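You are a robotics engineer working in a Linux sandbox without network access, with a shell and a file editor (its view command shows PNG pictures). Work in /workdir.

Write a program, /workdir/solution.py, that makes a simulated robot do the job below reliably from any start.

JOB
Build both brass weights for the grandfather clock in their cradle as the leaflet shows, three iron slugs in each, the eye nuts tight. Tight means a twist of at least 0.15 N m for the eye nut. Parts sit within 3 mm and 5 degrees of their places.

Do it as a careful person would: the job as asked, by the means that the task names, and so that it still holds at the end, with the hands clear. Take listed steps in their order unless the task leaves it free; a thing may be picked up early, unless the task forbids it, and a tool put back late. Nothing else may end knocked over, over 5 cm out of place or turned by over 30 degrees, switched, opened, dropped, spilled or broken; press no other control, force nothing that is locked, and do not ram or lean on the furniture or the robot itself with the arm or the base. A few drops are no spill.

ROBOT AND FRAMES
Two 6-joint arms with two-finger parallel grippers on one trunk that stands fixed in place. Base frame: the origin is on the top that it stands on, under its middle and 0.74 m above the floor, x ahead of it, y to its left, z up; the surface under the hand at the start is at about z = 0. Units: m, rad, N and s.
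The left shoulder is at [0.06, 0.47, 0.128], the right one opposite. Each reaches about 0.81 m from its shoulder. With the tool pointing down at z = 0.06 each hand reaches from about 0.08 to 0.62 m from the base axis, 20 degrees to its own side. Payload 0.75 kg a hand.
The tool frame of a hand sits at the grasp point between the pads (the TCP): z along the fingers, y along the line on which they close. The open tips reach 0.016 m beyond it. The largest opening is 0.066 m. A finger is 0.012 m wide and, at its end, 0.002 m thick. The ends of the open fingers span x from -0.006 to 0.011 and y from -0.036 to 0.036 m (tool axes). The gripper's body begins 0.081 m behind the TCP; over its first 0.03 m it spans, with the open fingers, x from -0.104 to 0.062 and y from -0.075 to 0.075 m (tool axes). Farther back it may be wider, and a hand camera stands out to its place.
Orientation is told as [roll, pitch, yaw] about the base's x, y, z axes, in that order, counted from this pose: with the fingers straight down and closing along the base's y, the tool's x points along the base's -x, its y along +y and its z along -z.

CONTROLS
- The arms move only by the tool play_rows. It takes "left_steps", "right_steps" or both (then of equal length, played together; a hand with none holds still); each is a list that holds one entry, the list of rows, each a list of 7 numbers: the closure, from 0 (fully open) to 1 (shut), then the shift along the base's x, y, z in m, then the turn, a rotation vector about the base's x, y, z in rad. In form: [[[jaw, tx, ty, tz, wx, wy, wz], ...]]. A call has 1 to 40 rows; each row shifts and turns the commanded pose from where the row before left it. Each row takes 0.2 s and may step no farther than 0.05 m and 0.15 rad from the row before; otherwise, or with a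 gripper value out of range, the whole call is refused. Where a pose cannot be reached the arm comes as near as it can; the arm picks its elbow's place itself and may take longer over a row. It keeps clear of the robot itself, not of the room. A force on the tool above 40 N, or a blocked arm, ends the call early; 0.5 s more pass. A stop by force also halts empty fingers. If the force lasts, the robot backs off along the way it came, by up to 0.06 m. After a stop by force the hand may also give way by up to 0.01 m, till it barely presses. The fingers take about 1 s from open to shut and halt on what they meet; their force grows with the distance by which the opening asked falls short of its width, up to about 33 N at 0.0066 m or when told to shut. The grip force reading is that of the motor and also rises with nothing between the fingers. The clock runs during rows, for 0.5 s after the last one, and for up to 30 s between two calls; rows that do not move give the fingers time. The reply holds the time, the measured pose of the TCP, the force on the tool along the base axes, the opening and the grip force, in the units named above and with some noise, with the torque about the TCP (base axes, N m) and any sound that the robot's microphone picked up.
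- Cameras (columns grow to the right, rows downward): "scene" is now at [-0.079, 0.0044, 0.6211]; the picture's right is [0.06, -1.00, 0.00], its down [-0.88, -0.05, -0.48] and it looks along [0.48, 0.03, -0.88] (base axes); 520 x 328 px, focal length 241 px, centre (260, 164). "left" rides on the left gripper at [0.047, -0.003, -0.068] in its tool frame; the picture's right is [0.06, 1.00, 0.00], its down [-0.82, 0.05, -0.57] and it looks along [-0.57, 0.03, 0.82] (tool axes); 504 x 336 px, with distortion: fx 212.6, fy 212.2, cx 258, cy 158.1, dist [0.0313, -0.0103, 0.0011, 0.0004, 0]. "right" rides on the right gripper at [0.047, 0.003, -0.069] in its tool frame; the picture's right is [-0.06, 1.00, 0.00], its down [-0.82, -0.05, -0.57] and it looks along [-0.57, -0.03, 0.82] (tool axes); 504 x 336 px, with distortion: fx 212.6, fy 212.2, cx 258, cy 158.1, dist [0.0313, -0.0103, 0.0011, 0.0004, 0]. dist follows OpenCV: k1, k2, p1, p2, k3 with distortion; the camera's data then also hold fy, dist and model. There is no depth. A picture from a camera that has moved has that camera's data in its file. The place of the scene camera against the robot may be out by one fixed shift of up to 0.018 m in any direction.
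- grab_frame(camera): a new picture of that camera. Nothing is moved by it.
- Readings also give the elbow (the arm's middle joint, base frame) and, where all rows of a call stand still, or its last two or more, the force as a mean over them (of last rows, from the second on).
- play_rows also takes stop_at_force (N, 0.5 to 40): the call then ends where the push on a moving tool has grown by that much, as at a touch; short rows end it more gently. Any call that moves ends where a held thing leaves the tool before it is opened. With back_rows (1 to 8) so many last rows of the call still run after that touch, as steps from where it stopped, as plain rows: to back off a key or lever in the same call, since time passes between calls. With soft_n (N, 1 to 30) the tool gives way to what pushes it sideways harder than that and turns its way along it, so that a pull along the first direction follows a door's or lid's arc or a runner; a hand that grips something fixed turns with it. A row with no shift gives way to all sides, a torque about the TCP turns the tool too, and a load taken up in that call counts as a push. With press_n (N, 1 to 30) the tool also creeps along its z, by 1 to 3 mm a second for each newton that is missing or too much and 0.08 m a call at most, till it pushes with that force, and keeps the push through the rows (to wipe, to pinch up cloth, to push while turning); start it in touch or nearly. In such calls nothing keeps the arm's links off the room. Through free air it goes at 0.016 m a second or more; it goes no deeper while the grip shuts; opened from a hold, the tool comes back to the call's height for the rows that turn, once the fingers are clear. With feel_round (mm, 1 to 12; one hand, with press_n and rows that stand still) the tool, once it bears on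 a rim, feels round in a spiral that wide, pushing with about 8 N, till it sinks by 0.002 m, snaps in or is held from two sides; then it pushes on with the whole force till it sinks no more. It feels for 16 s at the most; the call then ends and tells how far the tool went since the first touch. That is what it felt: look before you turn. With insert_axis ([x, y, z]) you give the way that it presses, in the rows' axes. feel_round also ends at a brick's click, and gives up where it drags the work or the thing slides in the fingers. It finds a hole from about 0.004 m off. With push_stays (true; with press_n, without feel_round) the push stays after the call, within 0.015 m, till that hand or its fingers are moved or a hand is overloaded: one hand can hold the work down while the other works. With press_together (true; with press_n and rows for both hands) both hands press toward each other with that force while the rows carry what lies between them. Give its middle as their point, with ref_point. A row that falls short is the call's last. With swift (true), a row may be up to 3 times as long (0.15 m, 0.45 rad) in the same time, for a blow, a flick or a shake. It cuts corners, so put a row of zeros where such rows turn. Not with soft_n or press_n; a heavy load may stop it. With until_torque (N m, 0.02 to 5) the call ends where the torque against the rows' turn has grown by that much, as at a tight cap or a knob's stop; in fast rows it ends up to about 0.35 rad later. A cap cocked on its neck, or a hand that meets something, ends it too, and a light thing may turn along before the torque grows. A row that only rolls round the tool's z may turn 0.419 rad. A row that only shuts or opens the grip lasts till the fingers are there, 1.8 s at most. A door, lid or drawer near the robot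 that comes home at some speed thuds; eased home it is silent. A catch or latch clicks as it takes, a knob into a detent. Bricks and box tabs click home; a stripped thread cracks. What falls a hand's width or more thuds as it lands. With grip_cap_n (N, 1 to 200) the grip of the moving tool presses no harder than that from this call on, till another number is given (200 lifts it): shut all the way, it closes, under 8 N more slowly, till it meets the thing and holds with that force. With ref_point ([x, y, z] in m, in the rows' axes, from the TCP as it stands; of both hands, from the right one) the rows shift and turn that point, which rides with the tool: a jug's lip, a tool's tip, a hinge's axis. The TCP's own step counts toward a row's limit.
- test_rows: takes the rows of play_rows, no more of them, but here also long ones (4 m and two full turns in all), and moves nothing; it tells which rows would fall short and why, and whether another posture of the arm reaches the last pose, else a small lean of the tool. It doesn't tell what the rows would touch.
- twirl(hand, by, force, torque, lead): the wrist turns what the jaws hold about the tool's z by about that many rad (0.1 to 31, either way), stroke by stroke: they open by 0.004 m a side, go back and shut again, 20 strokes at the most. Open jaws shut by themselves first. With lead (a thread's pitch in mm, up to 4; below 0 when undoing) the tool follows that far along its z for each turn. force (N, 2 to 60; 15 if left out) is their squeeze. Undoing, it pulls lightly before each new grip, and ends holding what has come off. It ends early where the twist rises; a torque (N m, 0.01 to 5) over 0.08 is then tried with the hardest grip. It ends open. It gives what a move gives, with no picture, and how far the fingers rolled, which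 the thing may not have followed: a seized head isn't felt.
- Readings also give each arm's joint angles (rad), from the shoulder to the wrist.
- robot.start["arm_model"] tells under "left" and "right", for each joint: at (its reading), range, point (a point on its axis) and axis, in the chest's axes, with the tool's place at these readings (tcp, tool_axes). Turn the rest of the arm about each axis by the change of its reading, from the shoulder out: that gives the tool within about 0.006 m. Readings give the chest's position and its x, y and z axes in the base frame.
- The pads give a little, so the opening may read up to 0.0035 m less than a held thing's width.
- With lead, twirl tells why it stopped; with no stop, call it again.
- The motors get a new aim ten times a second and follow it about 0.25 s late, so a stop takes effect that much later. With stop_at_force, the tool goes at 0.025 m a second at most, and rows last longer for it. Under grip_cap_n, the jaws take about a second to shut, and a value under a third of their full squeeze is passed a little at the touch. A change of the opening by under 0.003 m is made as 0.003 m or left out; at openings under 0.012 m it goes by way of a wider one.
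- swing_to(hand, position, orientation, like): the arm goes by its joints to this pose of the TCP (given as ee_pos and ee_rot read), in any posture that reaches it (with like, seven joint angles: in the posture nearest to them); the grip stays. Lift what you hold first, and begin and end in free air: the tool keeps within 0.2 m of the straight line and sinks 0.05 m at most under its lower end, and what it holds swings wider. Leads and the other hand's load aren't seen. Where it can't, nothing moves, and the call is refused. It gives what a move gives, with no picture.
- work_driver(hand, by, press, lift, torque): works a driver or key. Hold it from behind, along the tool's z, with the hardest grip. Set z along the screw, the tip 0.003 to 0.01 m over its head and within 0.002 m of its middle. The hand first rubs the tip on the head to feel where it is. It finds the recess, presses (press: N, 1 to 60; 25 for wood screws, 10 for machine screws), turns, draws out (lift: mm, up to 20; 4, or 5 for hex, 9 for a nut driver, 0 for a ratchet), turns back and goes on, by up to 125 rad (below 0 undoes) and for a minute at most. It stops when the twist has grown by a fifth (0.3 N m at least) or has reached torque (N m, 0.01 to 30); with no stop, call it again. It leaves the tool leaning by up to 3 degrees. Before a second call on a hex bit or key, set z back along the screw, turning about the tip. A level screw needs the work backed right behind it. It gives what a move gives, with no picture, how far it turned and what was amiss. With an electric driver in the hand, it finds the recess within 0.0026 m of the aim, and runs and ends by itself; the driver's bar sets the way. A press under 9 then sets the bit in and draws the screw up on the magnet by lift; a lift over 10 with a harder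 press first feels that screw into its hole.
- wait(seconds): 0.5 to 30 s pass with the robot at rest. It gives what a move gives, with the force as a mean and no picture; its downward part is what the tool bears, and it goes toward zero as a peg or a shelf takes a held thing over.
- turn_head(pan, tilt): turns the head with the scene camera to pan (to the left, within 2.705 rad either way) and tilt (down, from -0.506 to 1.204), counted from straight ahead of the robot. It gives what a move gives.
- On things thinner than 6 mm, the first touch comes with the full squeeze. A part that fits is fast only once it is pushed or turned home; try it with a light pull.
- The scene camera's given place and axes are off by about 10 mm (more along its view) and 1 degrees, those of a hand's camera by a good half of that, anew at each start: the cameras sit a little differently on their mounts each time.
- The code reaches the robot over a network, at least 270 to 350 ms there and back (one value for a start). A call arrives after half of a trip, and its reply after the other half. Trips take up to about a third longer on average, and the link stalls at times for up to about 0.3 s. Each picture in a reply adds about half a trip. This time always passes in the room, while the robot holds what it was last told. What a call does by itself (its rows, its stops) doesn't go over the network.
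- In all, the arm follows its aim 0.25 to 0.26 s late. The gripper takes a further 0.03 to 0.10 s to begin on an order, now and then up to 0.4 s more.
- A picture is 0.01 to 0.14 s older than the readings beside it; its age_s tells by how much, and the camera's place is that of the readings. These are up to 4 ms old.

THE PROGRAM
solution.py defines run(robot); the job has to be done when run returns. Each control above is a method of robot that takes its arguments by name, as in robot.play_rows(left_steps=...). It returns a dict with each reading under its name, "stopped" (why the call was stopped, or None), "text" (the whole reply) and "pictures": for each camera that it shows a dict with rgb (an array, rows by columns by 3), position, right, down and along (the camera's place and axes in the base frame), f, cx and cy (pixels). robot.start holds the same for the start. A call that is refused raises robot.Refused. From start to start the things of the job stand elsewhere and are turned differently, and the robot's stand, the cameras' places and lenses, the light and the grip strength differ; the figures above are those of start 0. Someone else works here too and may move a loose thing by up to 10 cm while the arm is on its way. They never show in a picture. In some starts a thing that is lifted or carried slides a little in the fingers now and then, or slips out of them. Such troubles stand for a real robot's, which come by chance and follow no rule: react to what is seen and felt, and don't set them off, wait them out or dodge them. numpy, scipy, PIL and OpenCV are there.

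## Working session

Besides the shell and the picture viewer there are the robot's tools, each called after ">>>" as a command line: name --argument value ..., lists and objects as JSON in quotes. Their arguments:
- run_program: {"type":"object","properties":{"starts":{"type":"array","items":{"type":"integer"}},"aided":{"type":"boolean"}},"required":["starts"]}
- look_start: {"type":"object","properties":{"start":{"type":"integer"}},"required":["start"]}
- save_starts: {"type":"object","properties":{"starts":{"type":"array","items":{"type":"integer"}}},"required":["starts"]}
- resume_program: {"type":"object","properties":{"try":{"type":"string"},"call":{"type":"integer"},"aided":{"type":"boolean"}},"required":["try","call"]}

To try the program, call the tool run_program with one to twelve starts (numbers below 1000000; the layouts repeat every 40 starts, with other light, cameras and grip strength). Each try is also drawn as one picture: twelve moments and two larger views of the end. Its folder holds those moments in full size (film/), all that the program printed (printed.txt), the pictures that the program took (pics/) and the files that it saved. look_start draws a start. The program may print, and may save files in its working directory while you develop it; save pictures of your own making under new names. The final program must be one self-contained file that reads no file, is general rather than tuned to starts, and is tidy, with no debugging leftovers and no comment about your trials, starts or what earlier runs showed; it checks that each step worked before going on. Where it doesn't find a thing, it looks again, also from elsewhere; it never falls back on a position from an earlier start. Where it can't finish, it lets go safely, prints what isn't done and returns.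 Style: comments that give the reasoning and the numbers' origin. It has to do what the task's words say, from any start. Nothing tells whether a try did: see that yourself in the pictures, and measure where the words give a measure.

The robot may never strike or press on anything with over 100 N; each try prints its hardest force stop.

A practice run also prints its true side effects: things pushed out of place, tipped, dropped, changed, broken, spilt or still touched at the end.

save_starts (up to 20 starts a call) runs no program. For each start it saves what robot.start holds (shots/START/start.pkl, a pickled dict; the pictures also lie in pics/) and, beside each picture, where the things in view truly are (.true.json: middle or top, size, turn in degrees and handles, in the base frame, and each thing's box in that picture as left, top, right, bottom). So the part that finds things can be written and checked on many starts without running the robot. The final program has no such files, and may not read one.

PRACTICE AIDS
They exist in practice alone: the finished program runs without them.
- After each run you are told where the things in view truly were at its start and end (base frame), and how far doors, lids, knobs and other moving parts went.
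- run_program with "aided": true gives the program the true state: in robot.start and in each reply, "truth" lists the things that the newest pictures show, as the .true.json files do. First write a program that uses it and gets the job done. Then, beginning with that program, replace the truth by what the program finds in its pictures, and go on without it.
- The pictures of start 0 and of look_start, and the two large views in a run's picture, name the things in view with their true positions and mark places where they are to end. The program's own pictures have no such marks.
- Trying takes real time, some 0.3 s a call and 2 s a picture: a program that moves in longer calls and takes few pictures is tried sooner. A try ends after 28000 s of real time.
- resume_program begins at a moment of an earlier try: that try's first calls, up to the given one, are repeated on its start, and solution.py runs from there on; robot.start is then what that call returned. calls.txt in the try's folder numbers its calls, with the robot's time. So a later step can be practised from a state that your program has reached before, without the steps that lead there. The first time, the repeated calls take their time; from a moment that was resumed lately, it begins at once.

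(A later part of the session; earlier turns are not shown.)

View /workdir/pics/all_scene_20_39.png

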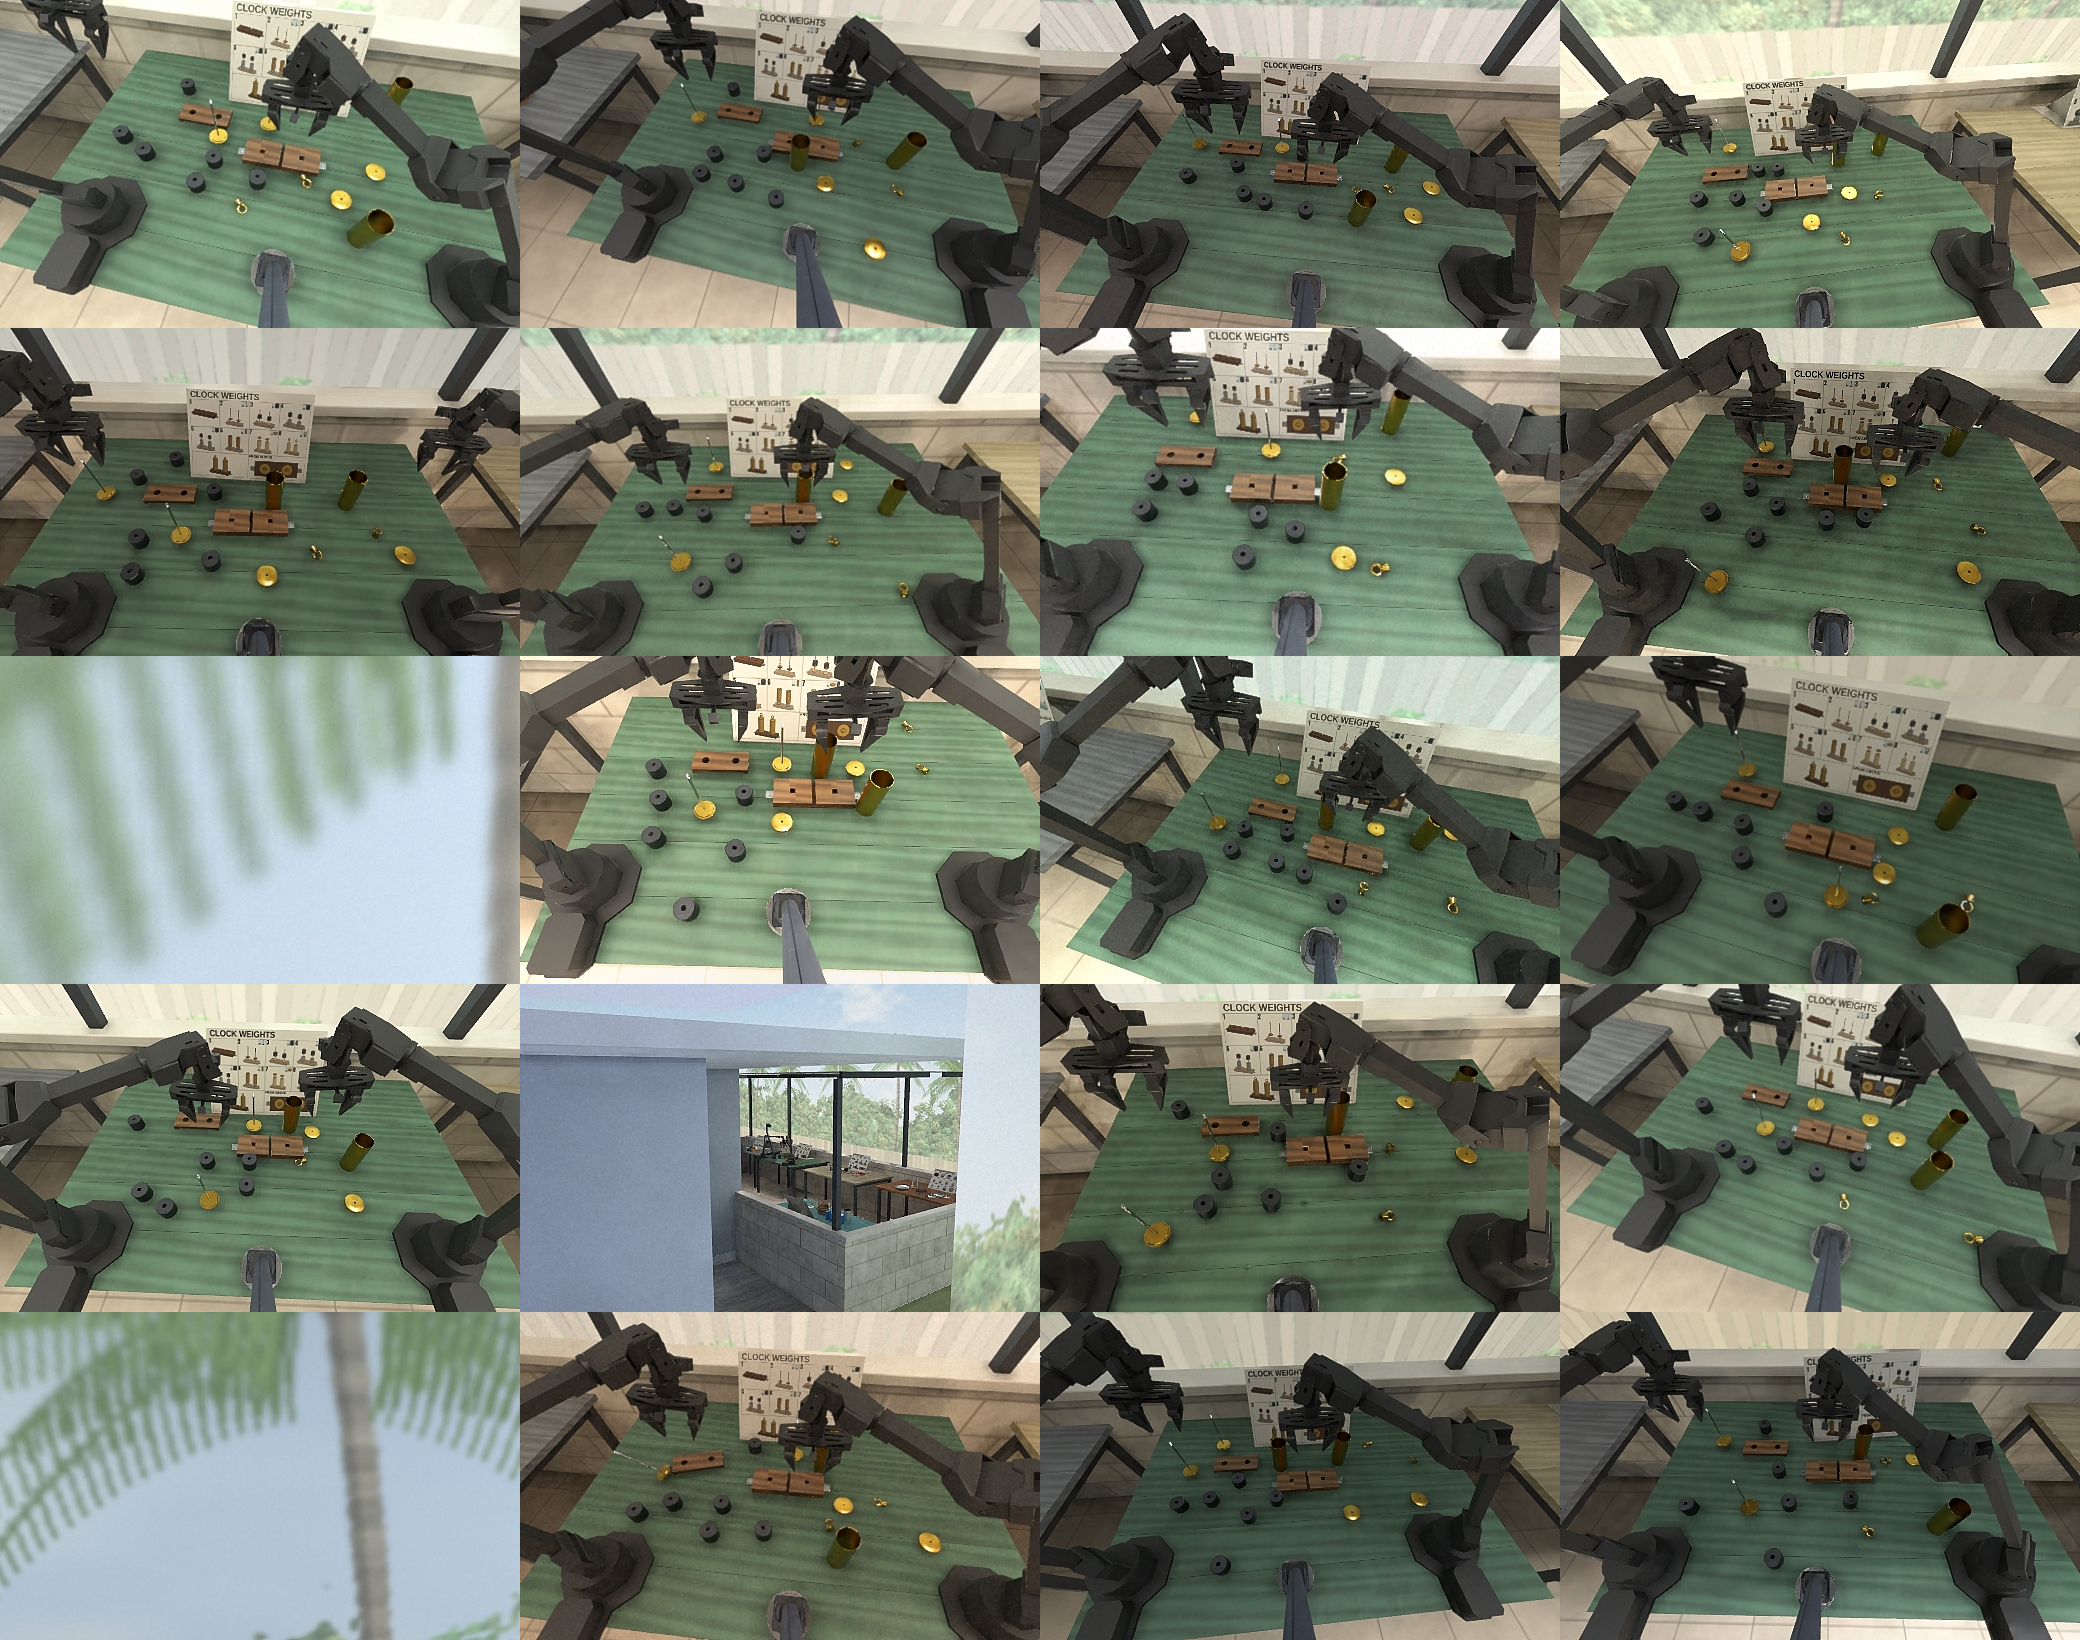

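```bash
cd /workdir; cat > tools_truth.py <<'E'
import json, pickle, numpy as np
def things(s):
    out=[]
    for c in ('scene','left','right'):
        t=json.load(open(f'/workdir/shots/{s}/pics/000_{c}.true.json'))
        for th in t['things']:
            if not any(o['name']==th['name'] and np.allclose(o['centre'],th['centre'],atol=2e-3) for o in out): out.append(th)
    return out
E
python3 -c "
from tools_truth import *
import collections
by=collections.defaultdict(list)
for s in range(40):
    T=things(s)
    print(s, dict(collections.Counter(t['name'] for t in T)))
    for t in T: by[t['name']].append((s,t))
for n,l in by.items():
    c=np.array([t['centre'] for s,t in l])
    print(n,len(l),c.min(0),c.max(0), set(tuple(t['size']) for s,t in l), collections.Counter(t['tilt'] for s,t in l), set(k for s,t in l for k in t))
for s,t in by['weight spindle']:
    if t['tilt']>2: print(s,t)
for s,t in by['parts board']: print(s,t['centre'],t['yaw'],t['tilt'])
"
```

```text
0 {'weight spindle': 2, 'iron slug': 6, 'brass shell': 2, 'brass top': 2, 'eye nut': 2, 'parts board': 1, 'leaflet': 1}
1 {'iron slug': 5, 'weight spindle': 1, 'brass shell': 1, 'brass top': 1, 'eye nut': 1, 'parts board': 1, 'leaflet': 1}
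2 {'weight spindle': 2, 'iron slug': 6, 'brass shell': 2, 'brass top': 2, 'eye nut': 2, 'parts board': 1}
3 {'weight spindle': 1, 'iron slug': 1, 'parts board': 1, 'leaflet': 1}
4 {'weight spindle': 2, 'iron slug': 6, 'brass shell': 2, 'brass top': 2, 'eye nut': 2, 'parts board': 1, 'leaflet': 1}
5 {'weight spindle': 2, 'iron slug': 6, 'brass shell': 2, 'brass top': 2, 'eye nut': 2, 'parts board': 1, 'leaflet': 1}
6 {'weight spindle': 2, 'iron slug': 6, 'brass shell': 2, 'brass top': 2, 'eye nut': 2, 'parts board': 1, 'leaflet': 1}
7 {'weight spindle': 2, 'iron slug': 6, 'brass shell': 2, 'brass top': 2, 'eye nut': 2, 'parts board': 1, 'leaflet': 1}
8 {'weight spindle': 2, 'iron slug': 6, 'brass shell': 2, 'brass top': 2, 'eye nut': 2, 'parts board': 1, 'leaflet': 1}
9 {'weight spindle': 2, 'iron slug': 6, 'brass shell': 2, 'brass top': 2, 'eye nut': 2, 'parts board': 1, 'leaflet': 1}
10 {'weight spindle': 2, 'iron slug': 6, 'brass shell': 2, 'brass top': 2, 'eye nut': 2, 'parts board': 1, 'leaflet': 1}
11 {'weight spindle': 2, 'iron slug': 6, 'brass shell': 2, 'brass top': 2, 'eye nut': 2, 'parts board': 1}
12 {'weight spindle': 2, 'iron slug': 6, 'brass shell': 2, 'brass top': 2, 'eye nut': 2, 'parts board': 1, 'leaflet': 1}
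13 {'weight spindle': 2, 'iron slug': 6, 'brass shell': 2, 'brass top': 2, 'eye nut': 2, 'parts board': 1, 'leaflet': 1}
14 {'weight spindle': 2, 'iron slug': 6, 'brass shell': 2, 'brass top': 2, 'eye nut': 2, 'leaflet': 1, 'parts board': 1}
15 {'weight spindle': 2, 'iron slug': 6, 'brass shell': 2, 'brass top': 2, 'eye nut': 2, 'parts board': 1, 'leaflet': 1}
16 {'weight spindle': 2, 'iron slug': 6, 'brass shell': 2, 'brass top': 2, 'eye nut': 2, 'parts board': 1}
17 {'weight spindle': 2, 'iron slug': 6, 'brass shell': 2, 'brass top': 2, 'eye nut': 2, 'leaflet': 1, 'parts board': 1}
18 {'weight spindle': 2, 'iron slug': 6, 'brass shell': 2, 'brass top': 1, 'eye nut': 2, 'parts board': 1, 'leaflet': 1}
19 {'weight spindle': 2, 'iron slug': 6, 'brass shell': 2, 'brass top': 2, 'eye nut': 2, 'parts board': 1}
20 {'weight spindle': 2, 'iron slug': 6, 'brass shell': 2, 'brass top': 2, 'eye nut': 2, 'parts board': 1, 'leaflet': 1}
21 {'weight spindle': 2, 'iron slug': 6, 'brass shell': 2, 'brass top': 2, 'eye nut': 2, 'parts board': 1, 'leaflet': 1}
22 {'weight spindle': 2, 'iron slug': 6, 'brass shell': 2, 'brass top': 2, 'eye nut': 2, 'parts board': 1, 'leaflet': 1}
23 {'weight spindle': 2, 'iron slug': 6, 'brass shell': 2, 'brass top': 2, 'eye nut': 2, 'parts board': 1, 'leaflet': 1}
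24 {'weight spindle': 2, 'iron slug': 6, 'brass shell': 2, 'brass top': 2, 'eye nut': 2, 'parts board': 1}
25 {'weight spindle': 2, 'iron slug': 6, 'brass shell': 2, 'brass top': 2, 'eye nut': 2, 'parts board': 1, 'leaflet': 1}
26 {'weight spindle': 2, 'iron slug': 6, 'brass shell': 2, 'brass top': 2, 'eye nut': 2, 'leaflet': 1, 'parts board': 1}
27 {'weight spindle': 2, 'iron slug': 6, 'brass shell': 2, 'brass top': 2, 'eye nut': 2, 'parts board': 1, 'leaflet': 1}
28 {'weight spindle': 1, 'iron slug': 5, 'brass shell': 2, 'brass top': 1, 'eye nut': 1, 'parts board': 1, 'leaflet': 1}
29 {'weight spindle': 2, 'iron slug': 6, 'brass shell': 2, 'brass top': 2, 'eye nut': 2, 'parts board': 1, 'leaflet': 1}
30 {'weight spindle': 2, 'iron slug': 6, 'brass shell': 2, 'brass top': 2, 'eye nut': 2, 'leaflet': 1, 'parts board': 1}
31 {'weight spindle': 2, 'iron slug': 6, 'brass shell': 2, 'brass top': 2, 'eye nut': 2, 'parts board': 1, 'leaflet': 1}
32 {'weight spindle': 2, 'iron slug': 6, 'brass shell': 2, 'brass top': 2, 'eye nut': 2, 'parts board': 1, 'leaflet': 1}
33 {'weight spindle': 2, 'iron slug': 5, 'brass top': 2, 'brass shell': 1, 'eye nut': 1, 'parts board': 1, 'leaflet': 1}
34 {'weight spindle': 2, 'iron slug': 6, 'brass shell': 2, 'brass top': 2, 'eye nut': 2, 'parts board': 1, 'leaflet': 1}
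35 {'weight spindle': 2, 'iron slug': 6, 'brass shell': 2, 'brass top': 2, 'eye nut': 2, 'parts board': 1, 'leaflet': 1}
36 {'weight spindle': 2, 'iron slug': 4, 'brass shell': 1, 'brass top': 1, 'eye nut': 1, 'parts board': 1, 'leaflet': 1}
37 {'weight spindle': 2, 'iron slug': 6, 'brass shell': 2, 'brass top': 2, 'eye nut': 2, 'parts board': 1, 'leaflet': 1}
38 {'weight spindle': 2, 'iron slug': 6, 'brass shell': 2, 'brass top': 2, 'eye nut': 2, 'parts board': 1, 'leaflet': 1}
39 {'weight spindle': 2, 'iron slug': 6, 'brass shell': 2, 'brass top': 2, 'eye nut': 2, 'parts board': 1, 'leaflet': 1}
weight spindle 77 [ 0.085 -0.157  0.076] [0.694 0.527 0.087] {(0.057, 0.057, 0.175)} Counter({0: 73, 33: 4}) {'yaw', 'centre', 'size', 'foot_top_z', 'box', 'name', 'tilt'}
iron slug 230 [-0.003 -0.242  0.021] [0.62  0.555 0.021] {(0.049, 0.049, 0.042)} Counter({0: 230}) {'yaw', 'centre', 'size', 'foot_top_z', 'box', 'name', 'tilt'}
brass shell 75 [ 0.015 -0.56   0.069] [0.636 0.061 0.069] {(0.056, 0.056, 0.138)} Counter({0: 75}) {'yaw', 'centre', 'size', 'foot_top_z', 'box', 'name', 'tilt'}
brass top 74 [ 0.029 -0.593  0.008] [0.639 0.034 0.008] {(0.057, 0.057, 0.015)} Counter({0: 74}) {'yaw', 'centre', 'size', 'foot_top_z', 'box', 'name', 'tilt'}
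eye nut 74 [ 0.045 -0.528  0.006] [0.679 0.113 0.006] {(0.029, 0.021, 0.042)} Counter({103: 74}) {'yaw', 'centre', 'size', 'foot_top_z', 'box', 'name', 'tilt'}
parts board 40 [0.29  0.16  0.009] [0.49  0.36  0.009] {(0.17, 0.072, 0.018)} Counter({0: 40}) {'yaw', 'centre', 'size', 'foot_top_z', 'box', 'name', 'tilt'}
leaflet 35 [ 0.47  -0.176  0.133] [0.681 0.08  0.133] {(0.42, 0.193, 0.265)} Counter({0: 35}) {'yaw', 'centre', 'size', 'foot_top_z', 'box', 'name', 'tilt'}
2 {'name': 'weight spindle', 'centre': [0.205, 0.447, 0.076], 'size': [0.057, 0.057, 0.175], 'yaw': 15.0, 'tilt': 33, 'foot_top_z': [-0.012, 0.165], 'box': [126, 157, 147, 191]}
9 {'name': 'weight spindle', 'centre': [0.41, 0.334, 0.076], 'size': [0.057, 0.057, 0.175], 'yaw': 97.0, 'tilt': 33, 'foot_top_z': [-0.012, 0.165], 'box': [78, 95, 146, 134]}
19 {'name': 'weight spindle', 'centre': [0.211, 0.494, 0.076], 'size': [0.057, 0.057, 0.175], 'yaw': -71.0, 'tilt': 33, 'foot_top_z': [-0.012, 0.165], 'box': [110, 141, 165, 170]}
37 {'name': 'weight spindle', 'centre': [0.359, 0.483, 0.076], 'size': [0.057, 0.057, 0.175], 'yaw': 26.0, 'tilt': 33, 'foot_top_z': [-0.012, 0.165], 'box': [94, 139, 150, 169]}
0 [0.39, 0.26, 0.009] -90.0 0
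1 [0.44, 0.21, 0.009] -90.0 0
2 [0.44, 0.31, 0.009] -90.0 0
3 [0.29, 0.31, 0.009] -90.0 0
4 [0.49, 0.31, 0.009] -90.0 0
5 [0.49, 0.16, 0.009] -90.0 0
6 [0.44, 0.21, 0.009] -90.0 0
7 [0.49, 0.16, 0.009] -90.0 0
8 [0.49, 0.26, 0.009] -90.0 0
9 [0.437, 0.18, 0.009] -60.0 0
10 [0.44, 0.21, 0.009] -90.0 0
11 [0.44, 0.26, 0.009] -90.0 0
12 [0.44, 0.26, 0.009] -90.0 0
13 [0.39, 0.16, 0.009] -90.0 0
14 [0.44, 0.21, 0.009] -90.0 0
15 [0.49, 0.26, 0.009] -90.0 0
16 [0.44, 0.36, 0.009] -90.0 0
17 [0.34, 0.16, 0.009] -90.0 0
18 [0.44, 0.26, 0.009] -90.0 0
19 [0.49, 0.26, 0.009] -90.0 0
20 [0.44, 0.31, 0.009] -90.0 0
21 [0.44, 0.31, 0.009] -90.0 0
22 [0.49, 0.31, 0.009] -90.0 0
23 [0.49, 0.31, 0.009] -90.0 0
24 [0.44, 0.31, 0.009] -90.0 0
25 [0.49, 0.26, 0.009] -90.0 0
26 [0.44, 0.36, 0.009] -90.0 0
27 [0.49, 0.26, 0.009] -90.0 0
28 [0.44, 0.21, 0.009] -90.0 0
29 [0.44, 0.21, 0.009] -90.0 0
30 [0.39, 0.26, 0.009] -90.0 0
31 [0.39, 0.36, 0.009] -90.0 0
32 [0.49, 0.26, 0.009] -90.0 0
33 [0.49, 0.26, 0.009] -90.0 0
34 [0.49, 0.16, 0.009] -90.0 0
35 [0.44, 0.36, 0.009] -90.0 0
36 [0.49, 0.16, 0.009] -90.0 0
37 [0.438, 0.35, 0.009] -73.0 0
38 [0.44, 0.21, 0.009] -90.0 0
39 [0.49, 0.21, 0.009] -90.0 0
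```

```bash
cd /workdir; mkdir -p dev; cat > dev/base0.py <<'E'
import numpy as np, pickle, json
from scipy.spatial.transform import Rotation as Rot
R0=np.diag([-1.,1,-1])
def rpy2R(r): return Rot.from_euler('xyz',r).as_matrix()@R0
class Arm:
    def __init__(s,robot,side):
        s.r=robot; s.side=side; s.last=robot.start; s.jaw=0.
        s.p=np.array(robot.start[side+'_ee_pos']); s.R=rpy2R(robot.start[side+'_ee_rot'])
    def go(s,p,R,step=0.04,rstep=0.12,**kw):
        p=np.array(p,float)
        d=p-s.p; w=Rot.from_matrix(R@s.R.T).as_rotvec()
        n=int(max(1,np.ceil(np.linalg.norm(d)/step),np.ceil(np.linalg.norm(w)/rstep)))
        rows=[[s.jaw,*(d/n),*(w/n)]]*n
        rows=[[float(x) for x in r] for r in rows]
        for i in range(0,n,40):
            s.last=s.r.play_rows(**{s.side+'_steps':[rows[i:i+40]]},**kw)
        s.p=p; s.R=R
        print(s.side,'go',np.round(p,3),'->',s.last[s.side+'_ee_pos'],s.last[s.side+'_ee_rot'],s.last['stopped'],list(s.last['pictures']))
        return s.last
E
cat dev/base0.py > solution.py; cat >> solution.py <<'E'
def run(robot):
    print([m for m in dir(robot) if not m.startswith('_')])
    print(robot.start.get('truth'))
    L=Arm(robot,'left'); R=Arm(robot,'right')
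    r=R.go([0.30,-0.35,0.33],rpy2R([0,0,0]))
    print(r['text']); print({k:v for k,v in r.items() if k not in('pictures','text')})
    L.go([0.31,0.17,0.30],rpy2R([0,-0.4,0]))
    for (x,y,z) in [(0.36,0.03,0.27),(0.44,0.13,0.30),(0.44,0.03,0.30),(0.44,-0.07,0.30),(0.40,-0.05,0.21),(0.40,0.03,0.21),(0.40,0.13,0.21)]:
        L.go([x,y,z],rpy2R([0,-0.3,0]))
        g=robot.grab_frame(camera='left')
    print(g['text']); print({k:v for k,v in g.items() if k not in('pictures','text')})
    L.go([0.30,0.35,0.33],rpy2R([0,0,0]))
    g=robot.turn_head(pan=0,tilt=0.8)
    print(g['text'])
    robot.grab_frame(camera='scene')
E
```

```text
(no output)
```

>>> run_program --starts '[0]' --aided true

```text
start 0: the program ran to its end; ended at 24 s after 19 calls; force stops 0; side effects: none; picture: runs/004_start0/film.png
truly, at the start (base frame, m): weight spindle middle [0.492, 0.391, 0.087], turned 69.0 degrees; iron slug middle [0.175, 0.237, 0.021], turned 1.0 degrees; iron slug middle [0.268, 0.457, 0.021], turned -2.0 degrees; iron slug middle [0.162, 0.009, 0.021], turned 44.0 degrees; brass shell middle [0.364, -0.131, 0.069], turned -153.0 degrees; brass top middle [0.351, -0.426, 0.008], turned -176.0 degrees; weight spindle middle [0.16, 0.117, 0.087], turned -7.0 degrees; iron slug middle [-0.003, 0.132, 0.021], turned -162.0 degrees; iron slug middle [0.257, 0.262, 0.021], turned -21.0 degrees; iron slug middle [0.383, -0.034, 0.021], turned -165.0 degrees; brass shell middle [0.429, -0.305, 0.069], turned -112.0 degrees; brass top middle [0.103, -0.12, 0.008], turned 139.0 degrees; eye nut middle [0.208, -0.379, 0.006], turned -3.0 degrees; eye nut middle [0.193, -0.086, 0.006], turned -95.0 degrees; parts board middle [0.39, 0.26, 0.009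], turned -90.0 degrees; leaflet middle [0.558, 0.031, 0.133], turned -91.0 degrees
truly, at the end (base frame, m): weight spindle middle [0.492, 0.391, 0.087], turned 69.0 degrees; iron slug middle [0.175, 0.237, 0.021], turned 1.0 degrees; iron slug middle [0.268, 0.457, 0.021], turned -2.0 degrees; iron slug middle [0.162, 0.009, 0.021], turned 44.0 degrees; brass shell middle [0.364, -0.131, 0.069], turned -153.0 degrees; brass top middle [0.351, -0.426, 0.008], turned -176.0 degrees; weight spindle middle [0.16, 0.117, 0.087], turned -7.0 degrees; iron slug middle [0.257, 0.262, 0.021], turned -21.0 degrees; iron slug middle [0.383, -0.034, 0.021], turned -165.0 degrees; brass shell middle [0.429, -0.305, 0.069], turned -112.0 degrees; brass top middle [0.103, -0.12, 0.008], turned 139.0 degrees; eye nut middle [0.208, -0.379, 0.006], turned -3.0 degrees; eye nut middle [0.193, -0.086, 0.006], turned -95.0 degrees; parts board middle [0.39, 0.26, 0.009], turned -90.0 degrees
tre': [0.364, -0.131, 0.069], 'size': [0.056, 0.056, 0.138], 'yaw': -153.0, 'tilt': 0, 'foot_top_z': [0.0, 0.138]}, {'name': 'brass top', 'centre': [0.351, -0.426, 0.008], 'size': [0.057, 0.057, 0.015], 'yaw': -176.0, 'tilt': 0, 'foot_top_z': [0.0, 0.015]}, {'name': 'weight spindle', 'centre': [0.16, 0.117, 0.087], 'size': [0.057, 0.057, 0.175], 'yaw': -7.0, 'tilt': 0, 'foot_top_z': [0.0, 0.175]}, {'name': 'iron slug', 'centre': [-0.003, 0.132, 0.021], 'size': [0.049, 0.049, 0.042], 'yaw': -162.0, 'tilt': 0, 'foot_top_z': [0.0, 0.042]}, {'name': 'iron slug', 'centre': [0.257, 0.262, 0.021], 'size': [0.049, 0.049, 0.042], 'yaw': -21.0, 'tilt': 0, 'foot_top_z': [0.0, 0.042]}, {'name': 'iron slug', 'centre': [0.383, -0.034, 0.021], 'size': [0.049, 0.049, 0.042], 'yaw': -165.0, 'tilt': 0, 'foot_top_z':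 [0.0, 0.042]}, {'name': 'brass shell', 'centre': [0.429, -0.305, 0.069], 'size': [0.056, 0.056, 0.138], 'yaw': -112.0, 'tilt': 0, 'foot_top_z': [0.0, 0.138]}, {'name': 'brass top', 'centre': [0.103, -0.12, 0.008], 'size': [0.057, 0.057, 0.015], 'yaw': 139.0, 'tilt': 0, 'foot_top_z': [0.0, 0.015]}, {'name': 'eye nut', 'centre': [0.208, -0.379, 0.006], 'size': [0.029, 0.021, 0.042], 'yaw': -3.0, 'tilt': 103, 'foot_top_z': [-0.008, 0.021]}, {'name': 'eye nut', 'centre': [0.193, -0.086, 0.006], 'size': [0.029, 0.021, 0.042], 'yaw': -95.0, 'tilt': 103, 'foot_top_z': [-0.008, 0.021]}, {'name': 'parts board', 'centre': [0.39, 0.26, 0.009], 'size': [0.17, 0.072, 0.018], 'yaw': -90.0, 'tilt': 0, 'foot_top_z': [0.0, 0.018]}, {'name': 'leaflet', 'centre': [0.558, 0.031, 0.133], 'size': [0.42, 0.193, 0.265], 'yaw': -91.0, 'tilt': 0, 'foot_top_z': [0.0, 0.265]}]}
left go [0.3  0.35 0.33] -> [0.2999, 0.5219, 0.3308] [-0.019, 0.0, 0.003] None []
clock: 23.1
left_ee_pos: [0.2995, 0.5215, 0.3315]
left_ee_rot: [-0.021, 0.0, 0.001]
left_ft_force: [-2.4, -1.2, -5.9]
left_wrist_torque: [0.06, -0.05, 0.05]
left_opening: 0.066
left_gripper_force: 0.1
left_joint angles: [-0.229, -0.318, 0.0, 1.55, 0.021, 1.915, -0.22]
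left_elbow: [0.0239, 0.4618, 0.4319]
right_ee_pos: [0.3013, -0.3504, 0.3324]
right_ee_rot: [0.005, 0.003, -0.002]
right_ft_force: [1.3, 0.8, -0.7]
right_wrist_torque: [0.0, -0.03, -0.07]
right_opening: 0.066
right_gripper_force: 0.0
right_joint angles: [0.456, -0.241, 0.0, 1.477, 0.007, 1.908, 0.459]
right_elbow: [0.048, -0.4759, 0.434]
chest position: [-0.0001, 0.0001, 0.1281]
chest axes: [[1.0, 0.0, 0.0], [0.0, 1.0, 0.0], [0.0, 0.0, 1.0]]
head pan, tilt: [0.002, 0.801]
```

```bash
cd /workdir/runs/004_start0; ls . pics film; cut -c1-900 printed.txt; cat calls.txt
```

```text
.:
calls.txt
film
film.png
pics
printed.txt
solution.py

film:
00_0s.png
01_0s.png
02_6s.png
03_6s.png
04_12s.png
05_12s.png
06_19s.png
07_19s.png
08_24s.png
09_24s.png
10_24s.png
11_24s.png

pics:
000_left.json
000_left.png
000_right.json
000_right.png
000_scene.json
000_scene.png
005_left.json
005_left.png
007_left.json
007_left.png
009_left.json
009_left.png
012_left.json
012_left.png
014_left.json
014_left.png
016_left.json
016_left.png
019_left.json
019_left.png
022_scene.json
022_scene.png
['Refused', 'start']
[{'name': 'weight spindle', 'centre': [0.492, 0.391, 0.087], 'size': [0.057, 0.057, 0.175], 'yaw': 69.0, 'tilt': 0, 'foot_top_z': [0.0, 0.175]}, {'name': 'iron slug', 'centre': [0.175, 0.237, 0.021], 'size': [0.049, 0.049, 0.042], 'yaw': 1.0, 'tilt': 0, 'foot_top_z': [0.0, 0.042]}, {'name': 'iron slug', 'centre': [0.268, 0.457, 0.021], 'size': [0.049, 0.049, 0.042], 'yaw': -2.0, 'tilt': 0, 'foot_top_z': [0.0, 0.042]}, {'name': 'iron slug', 'centre': [0.162, 0.009, 0.021], 'size': [0.049, 0.049, 0.042], 'yaw': 44.0, 'tilt': 0, 'foot_top_z': [0.0, 0.042]}, {'name': 'brass shell', 'centre': [0.364, -0.131, 0.069], 'size': [0.056, 0.056, 0.138], 'yaw': -153.0, 'tilt': 0, 'foot_top_z': [0.0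, 0.138]}, {'name': 'brass top', 'centre': [0.351, -0.426, 0.008], 'size': [0.057, 0.057, 0.015], 'yaw': -176.0, 'tilt': 0, 'foot_top_z': [0.0, 0.015]}, {'name': 'weight spindle', 'centre': [0.16, 0.117, 0.
right go [ 0.3  -0.35  0.33] -> [0.3025, -0.3492, 0.3319] [0.003, 0.003, -0.002] None []
clock: 2.1
left_ee_pos: [0.3102, 0.1706, 0.2569]
left_ee_rot: [0.016, 0.014, -0.004]
left_ft_force: [0.8, -1.1, 0.9]
left_wrist_torque: [0.02, 0.08, -0.02]
left_opening: 0.066
left_gripper_force: 0.1
left_joint angles: [0.874, 0.126, 0.0, 1.316, 0.0, 1.721, 0.871]
left_elbow: [0.1221, 0.3961, 0.418]
right_ee_pos: [0.3025, -0.3492, 0.3319]
right_ee_rot: [0.003, 0.003, -0.002]
right_ft_force: [1.6, 1.5, 0.9]
right_wrist_torque: [-0.01, -0.08, -0.09]
right_opening: 0.066
right_gripper_force: 0.0
right_joint angles: [0.459, -0.236, 0.0, 1.475, 0.005, 1.906, 0.463]
right_elbow: [0.0489, -0.475, 0.4339]
right joints allow a turn about the tool's z of: [2.618, -3.491]
chest position: [-0.0001, 0.0001, 0.1281]
chest axes: [[1.0, 0.0, 0.0], [0.0, 1.0, 0.0], [0.0, 0.0, 1.0]]
head pan, tilt: [0.054, 1.07]
{'stopped': None, 'clock': 2.1, 'left_ee_pos': [0.3102, 0.1706, 0.2569], 'left_ee_rot': [0.016, 0.014, -0.004], 'left_ft_force': [0.8, -1.1, 0.9], 'left_wrist_torque': [0.02, 0.08, -0.02], 'left_opening': 0.066, 'left_gripper_force': 0.1, 'left_joint angles': [0.874, 0.126, 0.0, 1.316, 0.0, 1.721, 0.871], 'left_elbow': [0.1221, 0.3961, 0.418], 'right_ee_pos': [0.3025, -0.3492, 0.3319], 'right_ee_rot': [0.003, 0.003, -0.002], 'right_ft_force': [1.6, 1.5, 0.9], 'right_wrist_torque': [-0.01, -0.08, -0.09], 'right_opening': 0.066, 'right_gripper_force': 0.0, 'right_joint angles': [0.459, -0.236, 0.0, 1.475, 0.005, 1.906, 0.463], 'right_elbow': [0.0489, -0.475, 0.4339], "right joints allow a turn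 about the tool's z of": [2.618, -3.491], 'chest position': [-0.0001, 0.0001, 0.1281], 'chest axes': [[1.0, 0.0, 0.0], [0.0, 1.0, 0.0], [0.0, 0.0, 1.0]], 'head pan, tilt': [0.054, 1.07], 'truth': [{'n
left go [0.31 0.17 0.3 ] -> [0.3119, 0.1676, 0.297] [0.005, -0.391, -0.014] None []
left go [0.36 0.03 0.27] -> [0.3623, 0.0301, 0.2666] [0.003, -0.302, 0.004] None []
left go [0.44 0.13 0.3 ] -> [0.4437, 0.1274, 0.2887] [0.009, -0.29, 0.0] None []
left go [0.44 0.03 0.3 ] -> [0.4416, 0.1068, 0.2969] [-0.002, -0.295, 0.0] None []
left go [ 0.44 -0.07  0.3 ] -> [0.442, 0.1055, 0.2962] [-0.002, -0.297, 0.003] None []
left go [ 0.4  -0.05  0.21] -> [0.4011, 0.1257, 0.2015] [0.011, -0.288, -0.007] None []
left go [0.4  0.03 0.21] -> [0.4013, 0.2032, 0.2062] [0.002, -0.295, 0.0] None []
left go [0.4  0.13 0.21] -> [0.4013, 0.3019, 0.2107] [-0.005, -0.293, 0.0] None []
taken
{'stopped': None, 'taken': '', 'truth': [{'name': 'weight spindle', 'centre': [0.492, 0.391, 0.087], 'size': [0.057, 0.057, 0.175], 'yaw': 69.0, 'tilt': 0, 'foot_top_z': [0.0, 0.175]}, {'name': 'iron slug', 'centre': [0.175, 0.237, 0.021], 'size': [0.049, 0.049, 0.042], 'yaw': 1.0, 'tilt': 0, 'foot_top_z': [0.0, 0.042]}, {'name': 'iron slug', 'centre': [0.268, 0.457, 0.021], 'size': [0.049, 0.049, 0.042], 'yaw': -2.0, 'tilt': 0, 'foot_top_z': [0.0, 0.042]}, {'name': 'iron slug', 'centre': [0.162, 0.009, 0.021], 'size': [0.049, 0.049, 0.042], 'yaw': 44.0, 'tilt': 0, 'foot_top_z': [0.0, 0.042]}, {'name': 'brass shell', 'centre': [0.364, -0.131, 0.069], 'size': [0.056, 0.056, 0.138], 'yaw': -153.0, 'tilt': 0, 'foot_top_z': [0.0, 0.138]}, {'name': 'brass top', 'centre': [0.351, -0.426, 0.008], 'size': [0.057, 0.057, 0.015], 'yaw': -176.0, 'tilt': 0, 'foot_top_z': [0.0, 0.015]}, {'name': 'wei
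left go [0.3  0.35 0.33] -> [0.2999, 0.5219, 0.3308] [-0.019, 0.0, 0.003] None []
clock: 23.1
left_ee_pos: [0.2995, 0.5215, 0.3315]
left_ee_rot: [-0.021, 0.0, 0.001]
left_ft_force: [-2.4, -1.2, -5.9]
left_wrist_torque: [0.06, -0.05, 0.05]
left_opening: 0.066
left_gripper_force: 0.1
left_joint angles: [-0.229, -0.318, 0.0, 1.55, 0.021, 1.915, -0.22]
left_elbow: [0.0239, 0.4618, 0.4319]
right_ee_pos: [0.3013, -0.3504, 0.3324]
right_ee_rot: [0.005, 0.003, -0.002]
right_ft_force: [1.3, 0.8, -0.7]
right_wrist_torque: [0.0, -0.03, -0.07]
right_opening: 0.066
right_gripper_force: 0.0
right_joint angles: [0.456, -0.241, 0.0, 1.477, 0.007, 1.908, 0.459]
right_elbow: [0.048, -0.4759, 0.434]
chest position: [-0.0001, 0.0001, 0.1281]
chest axes: [[1.0, 0.0, 0.0], [0.0, 1.0, 0.0], [0.0, 0.0, 1.0]]
head pan, tilt: [0.002, 0.801]
1 2.1 s play_rows
2 3.9 s play_rows
3 6.0 s play_rows
4 6.5 s grab_frame
5 8.3 s play_rows
6 8.8 s grab_frame
7 10.1 s play_rows
8 10.6 s grab_frame
9 12.1 s play_rows
10 12.6 s grab_frame
11 14.5 s play_rows
12 14.9 s grab_frame
13 16.4 s play_rows
14 16.8 s grab_frame
15 18.5 s play_rows
16 19.1 s grab_frame
17 21.6 s play_rows
18 23.1 s turn_head
19 23.6 s grab_frame
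```

View /workdir/runs/004_start0/film.png

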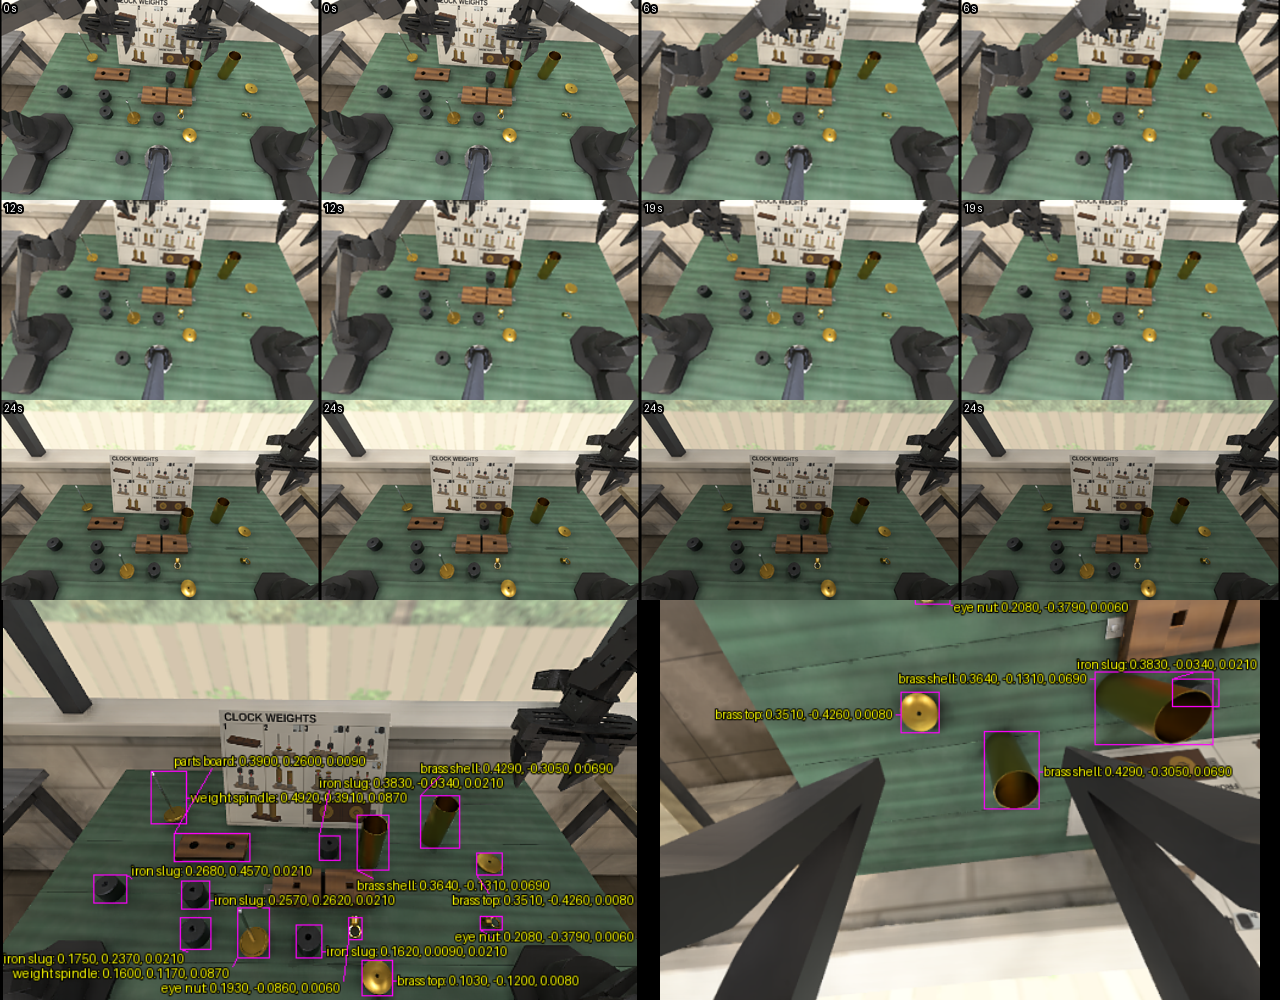

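```bash
cd /workdir; python3 -c "
from PIL import Image
import numpy as np
ims=[Image.open(f'runs/004_start0/pics/{n:03d}_left.png').rotate(180).resize((1008,672),Image.LANCZOS) for n in (5,7,9,14)]
W=Image.new('RGB',(2016,1344))
for i,m in enumerate(ims): W.paste(m,((i%2)*1008,(i//2)*672))
W.save('pics/leaf1.png')"
```

```text
(no output)
```

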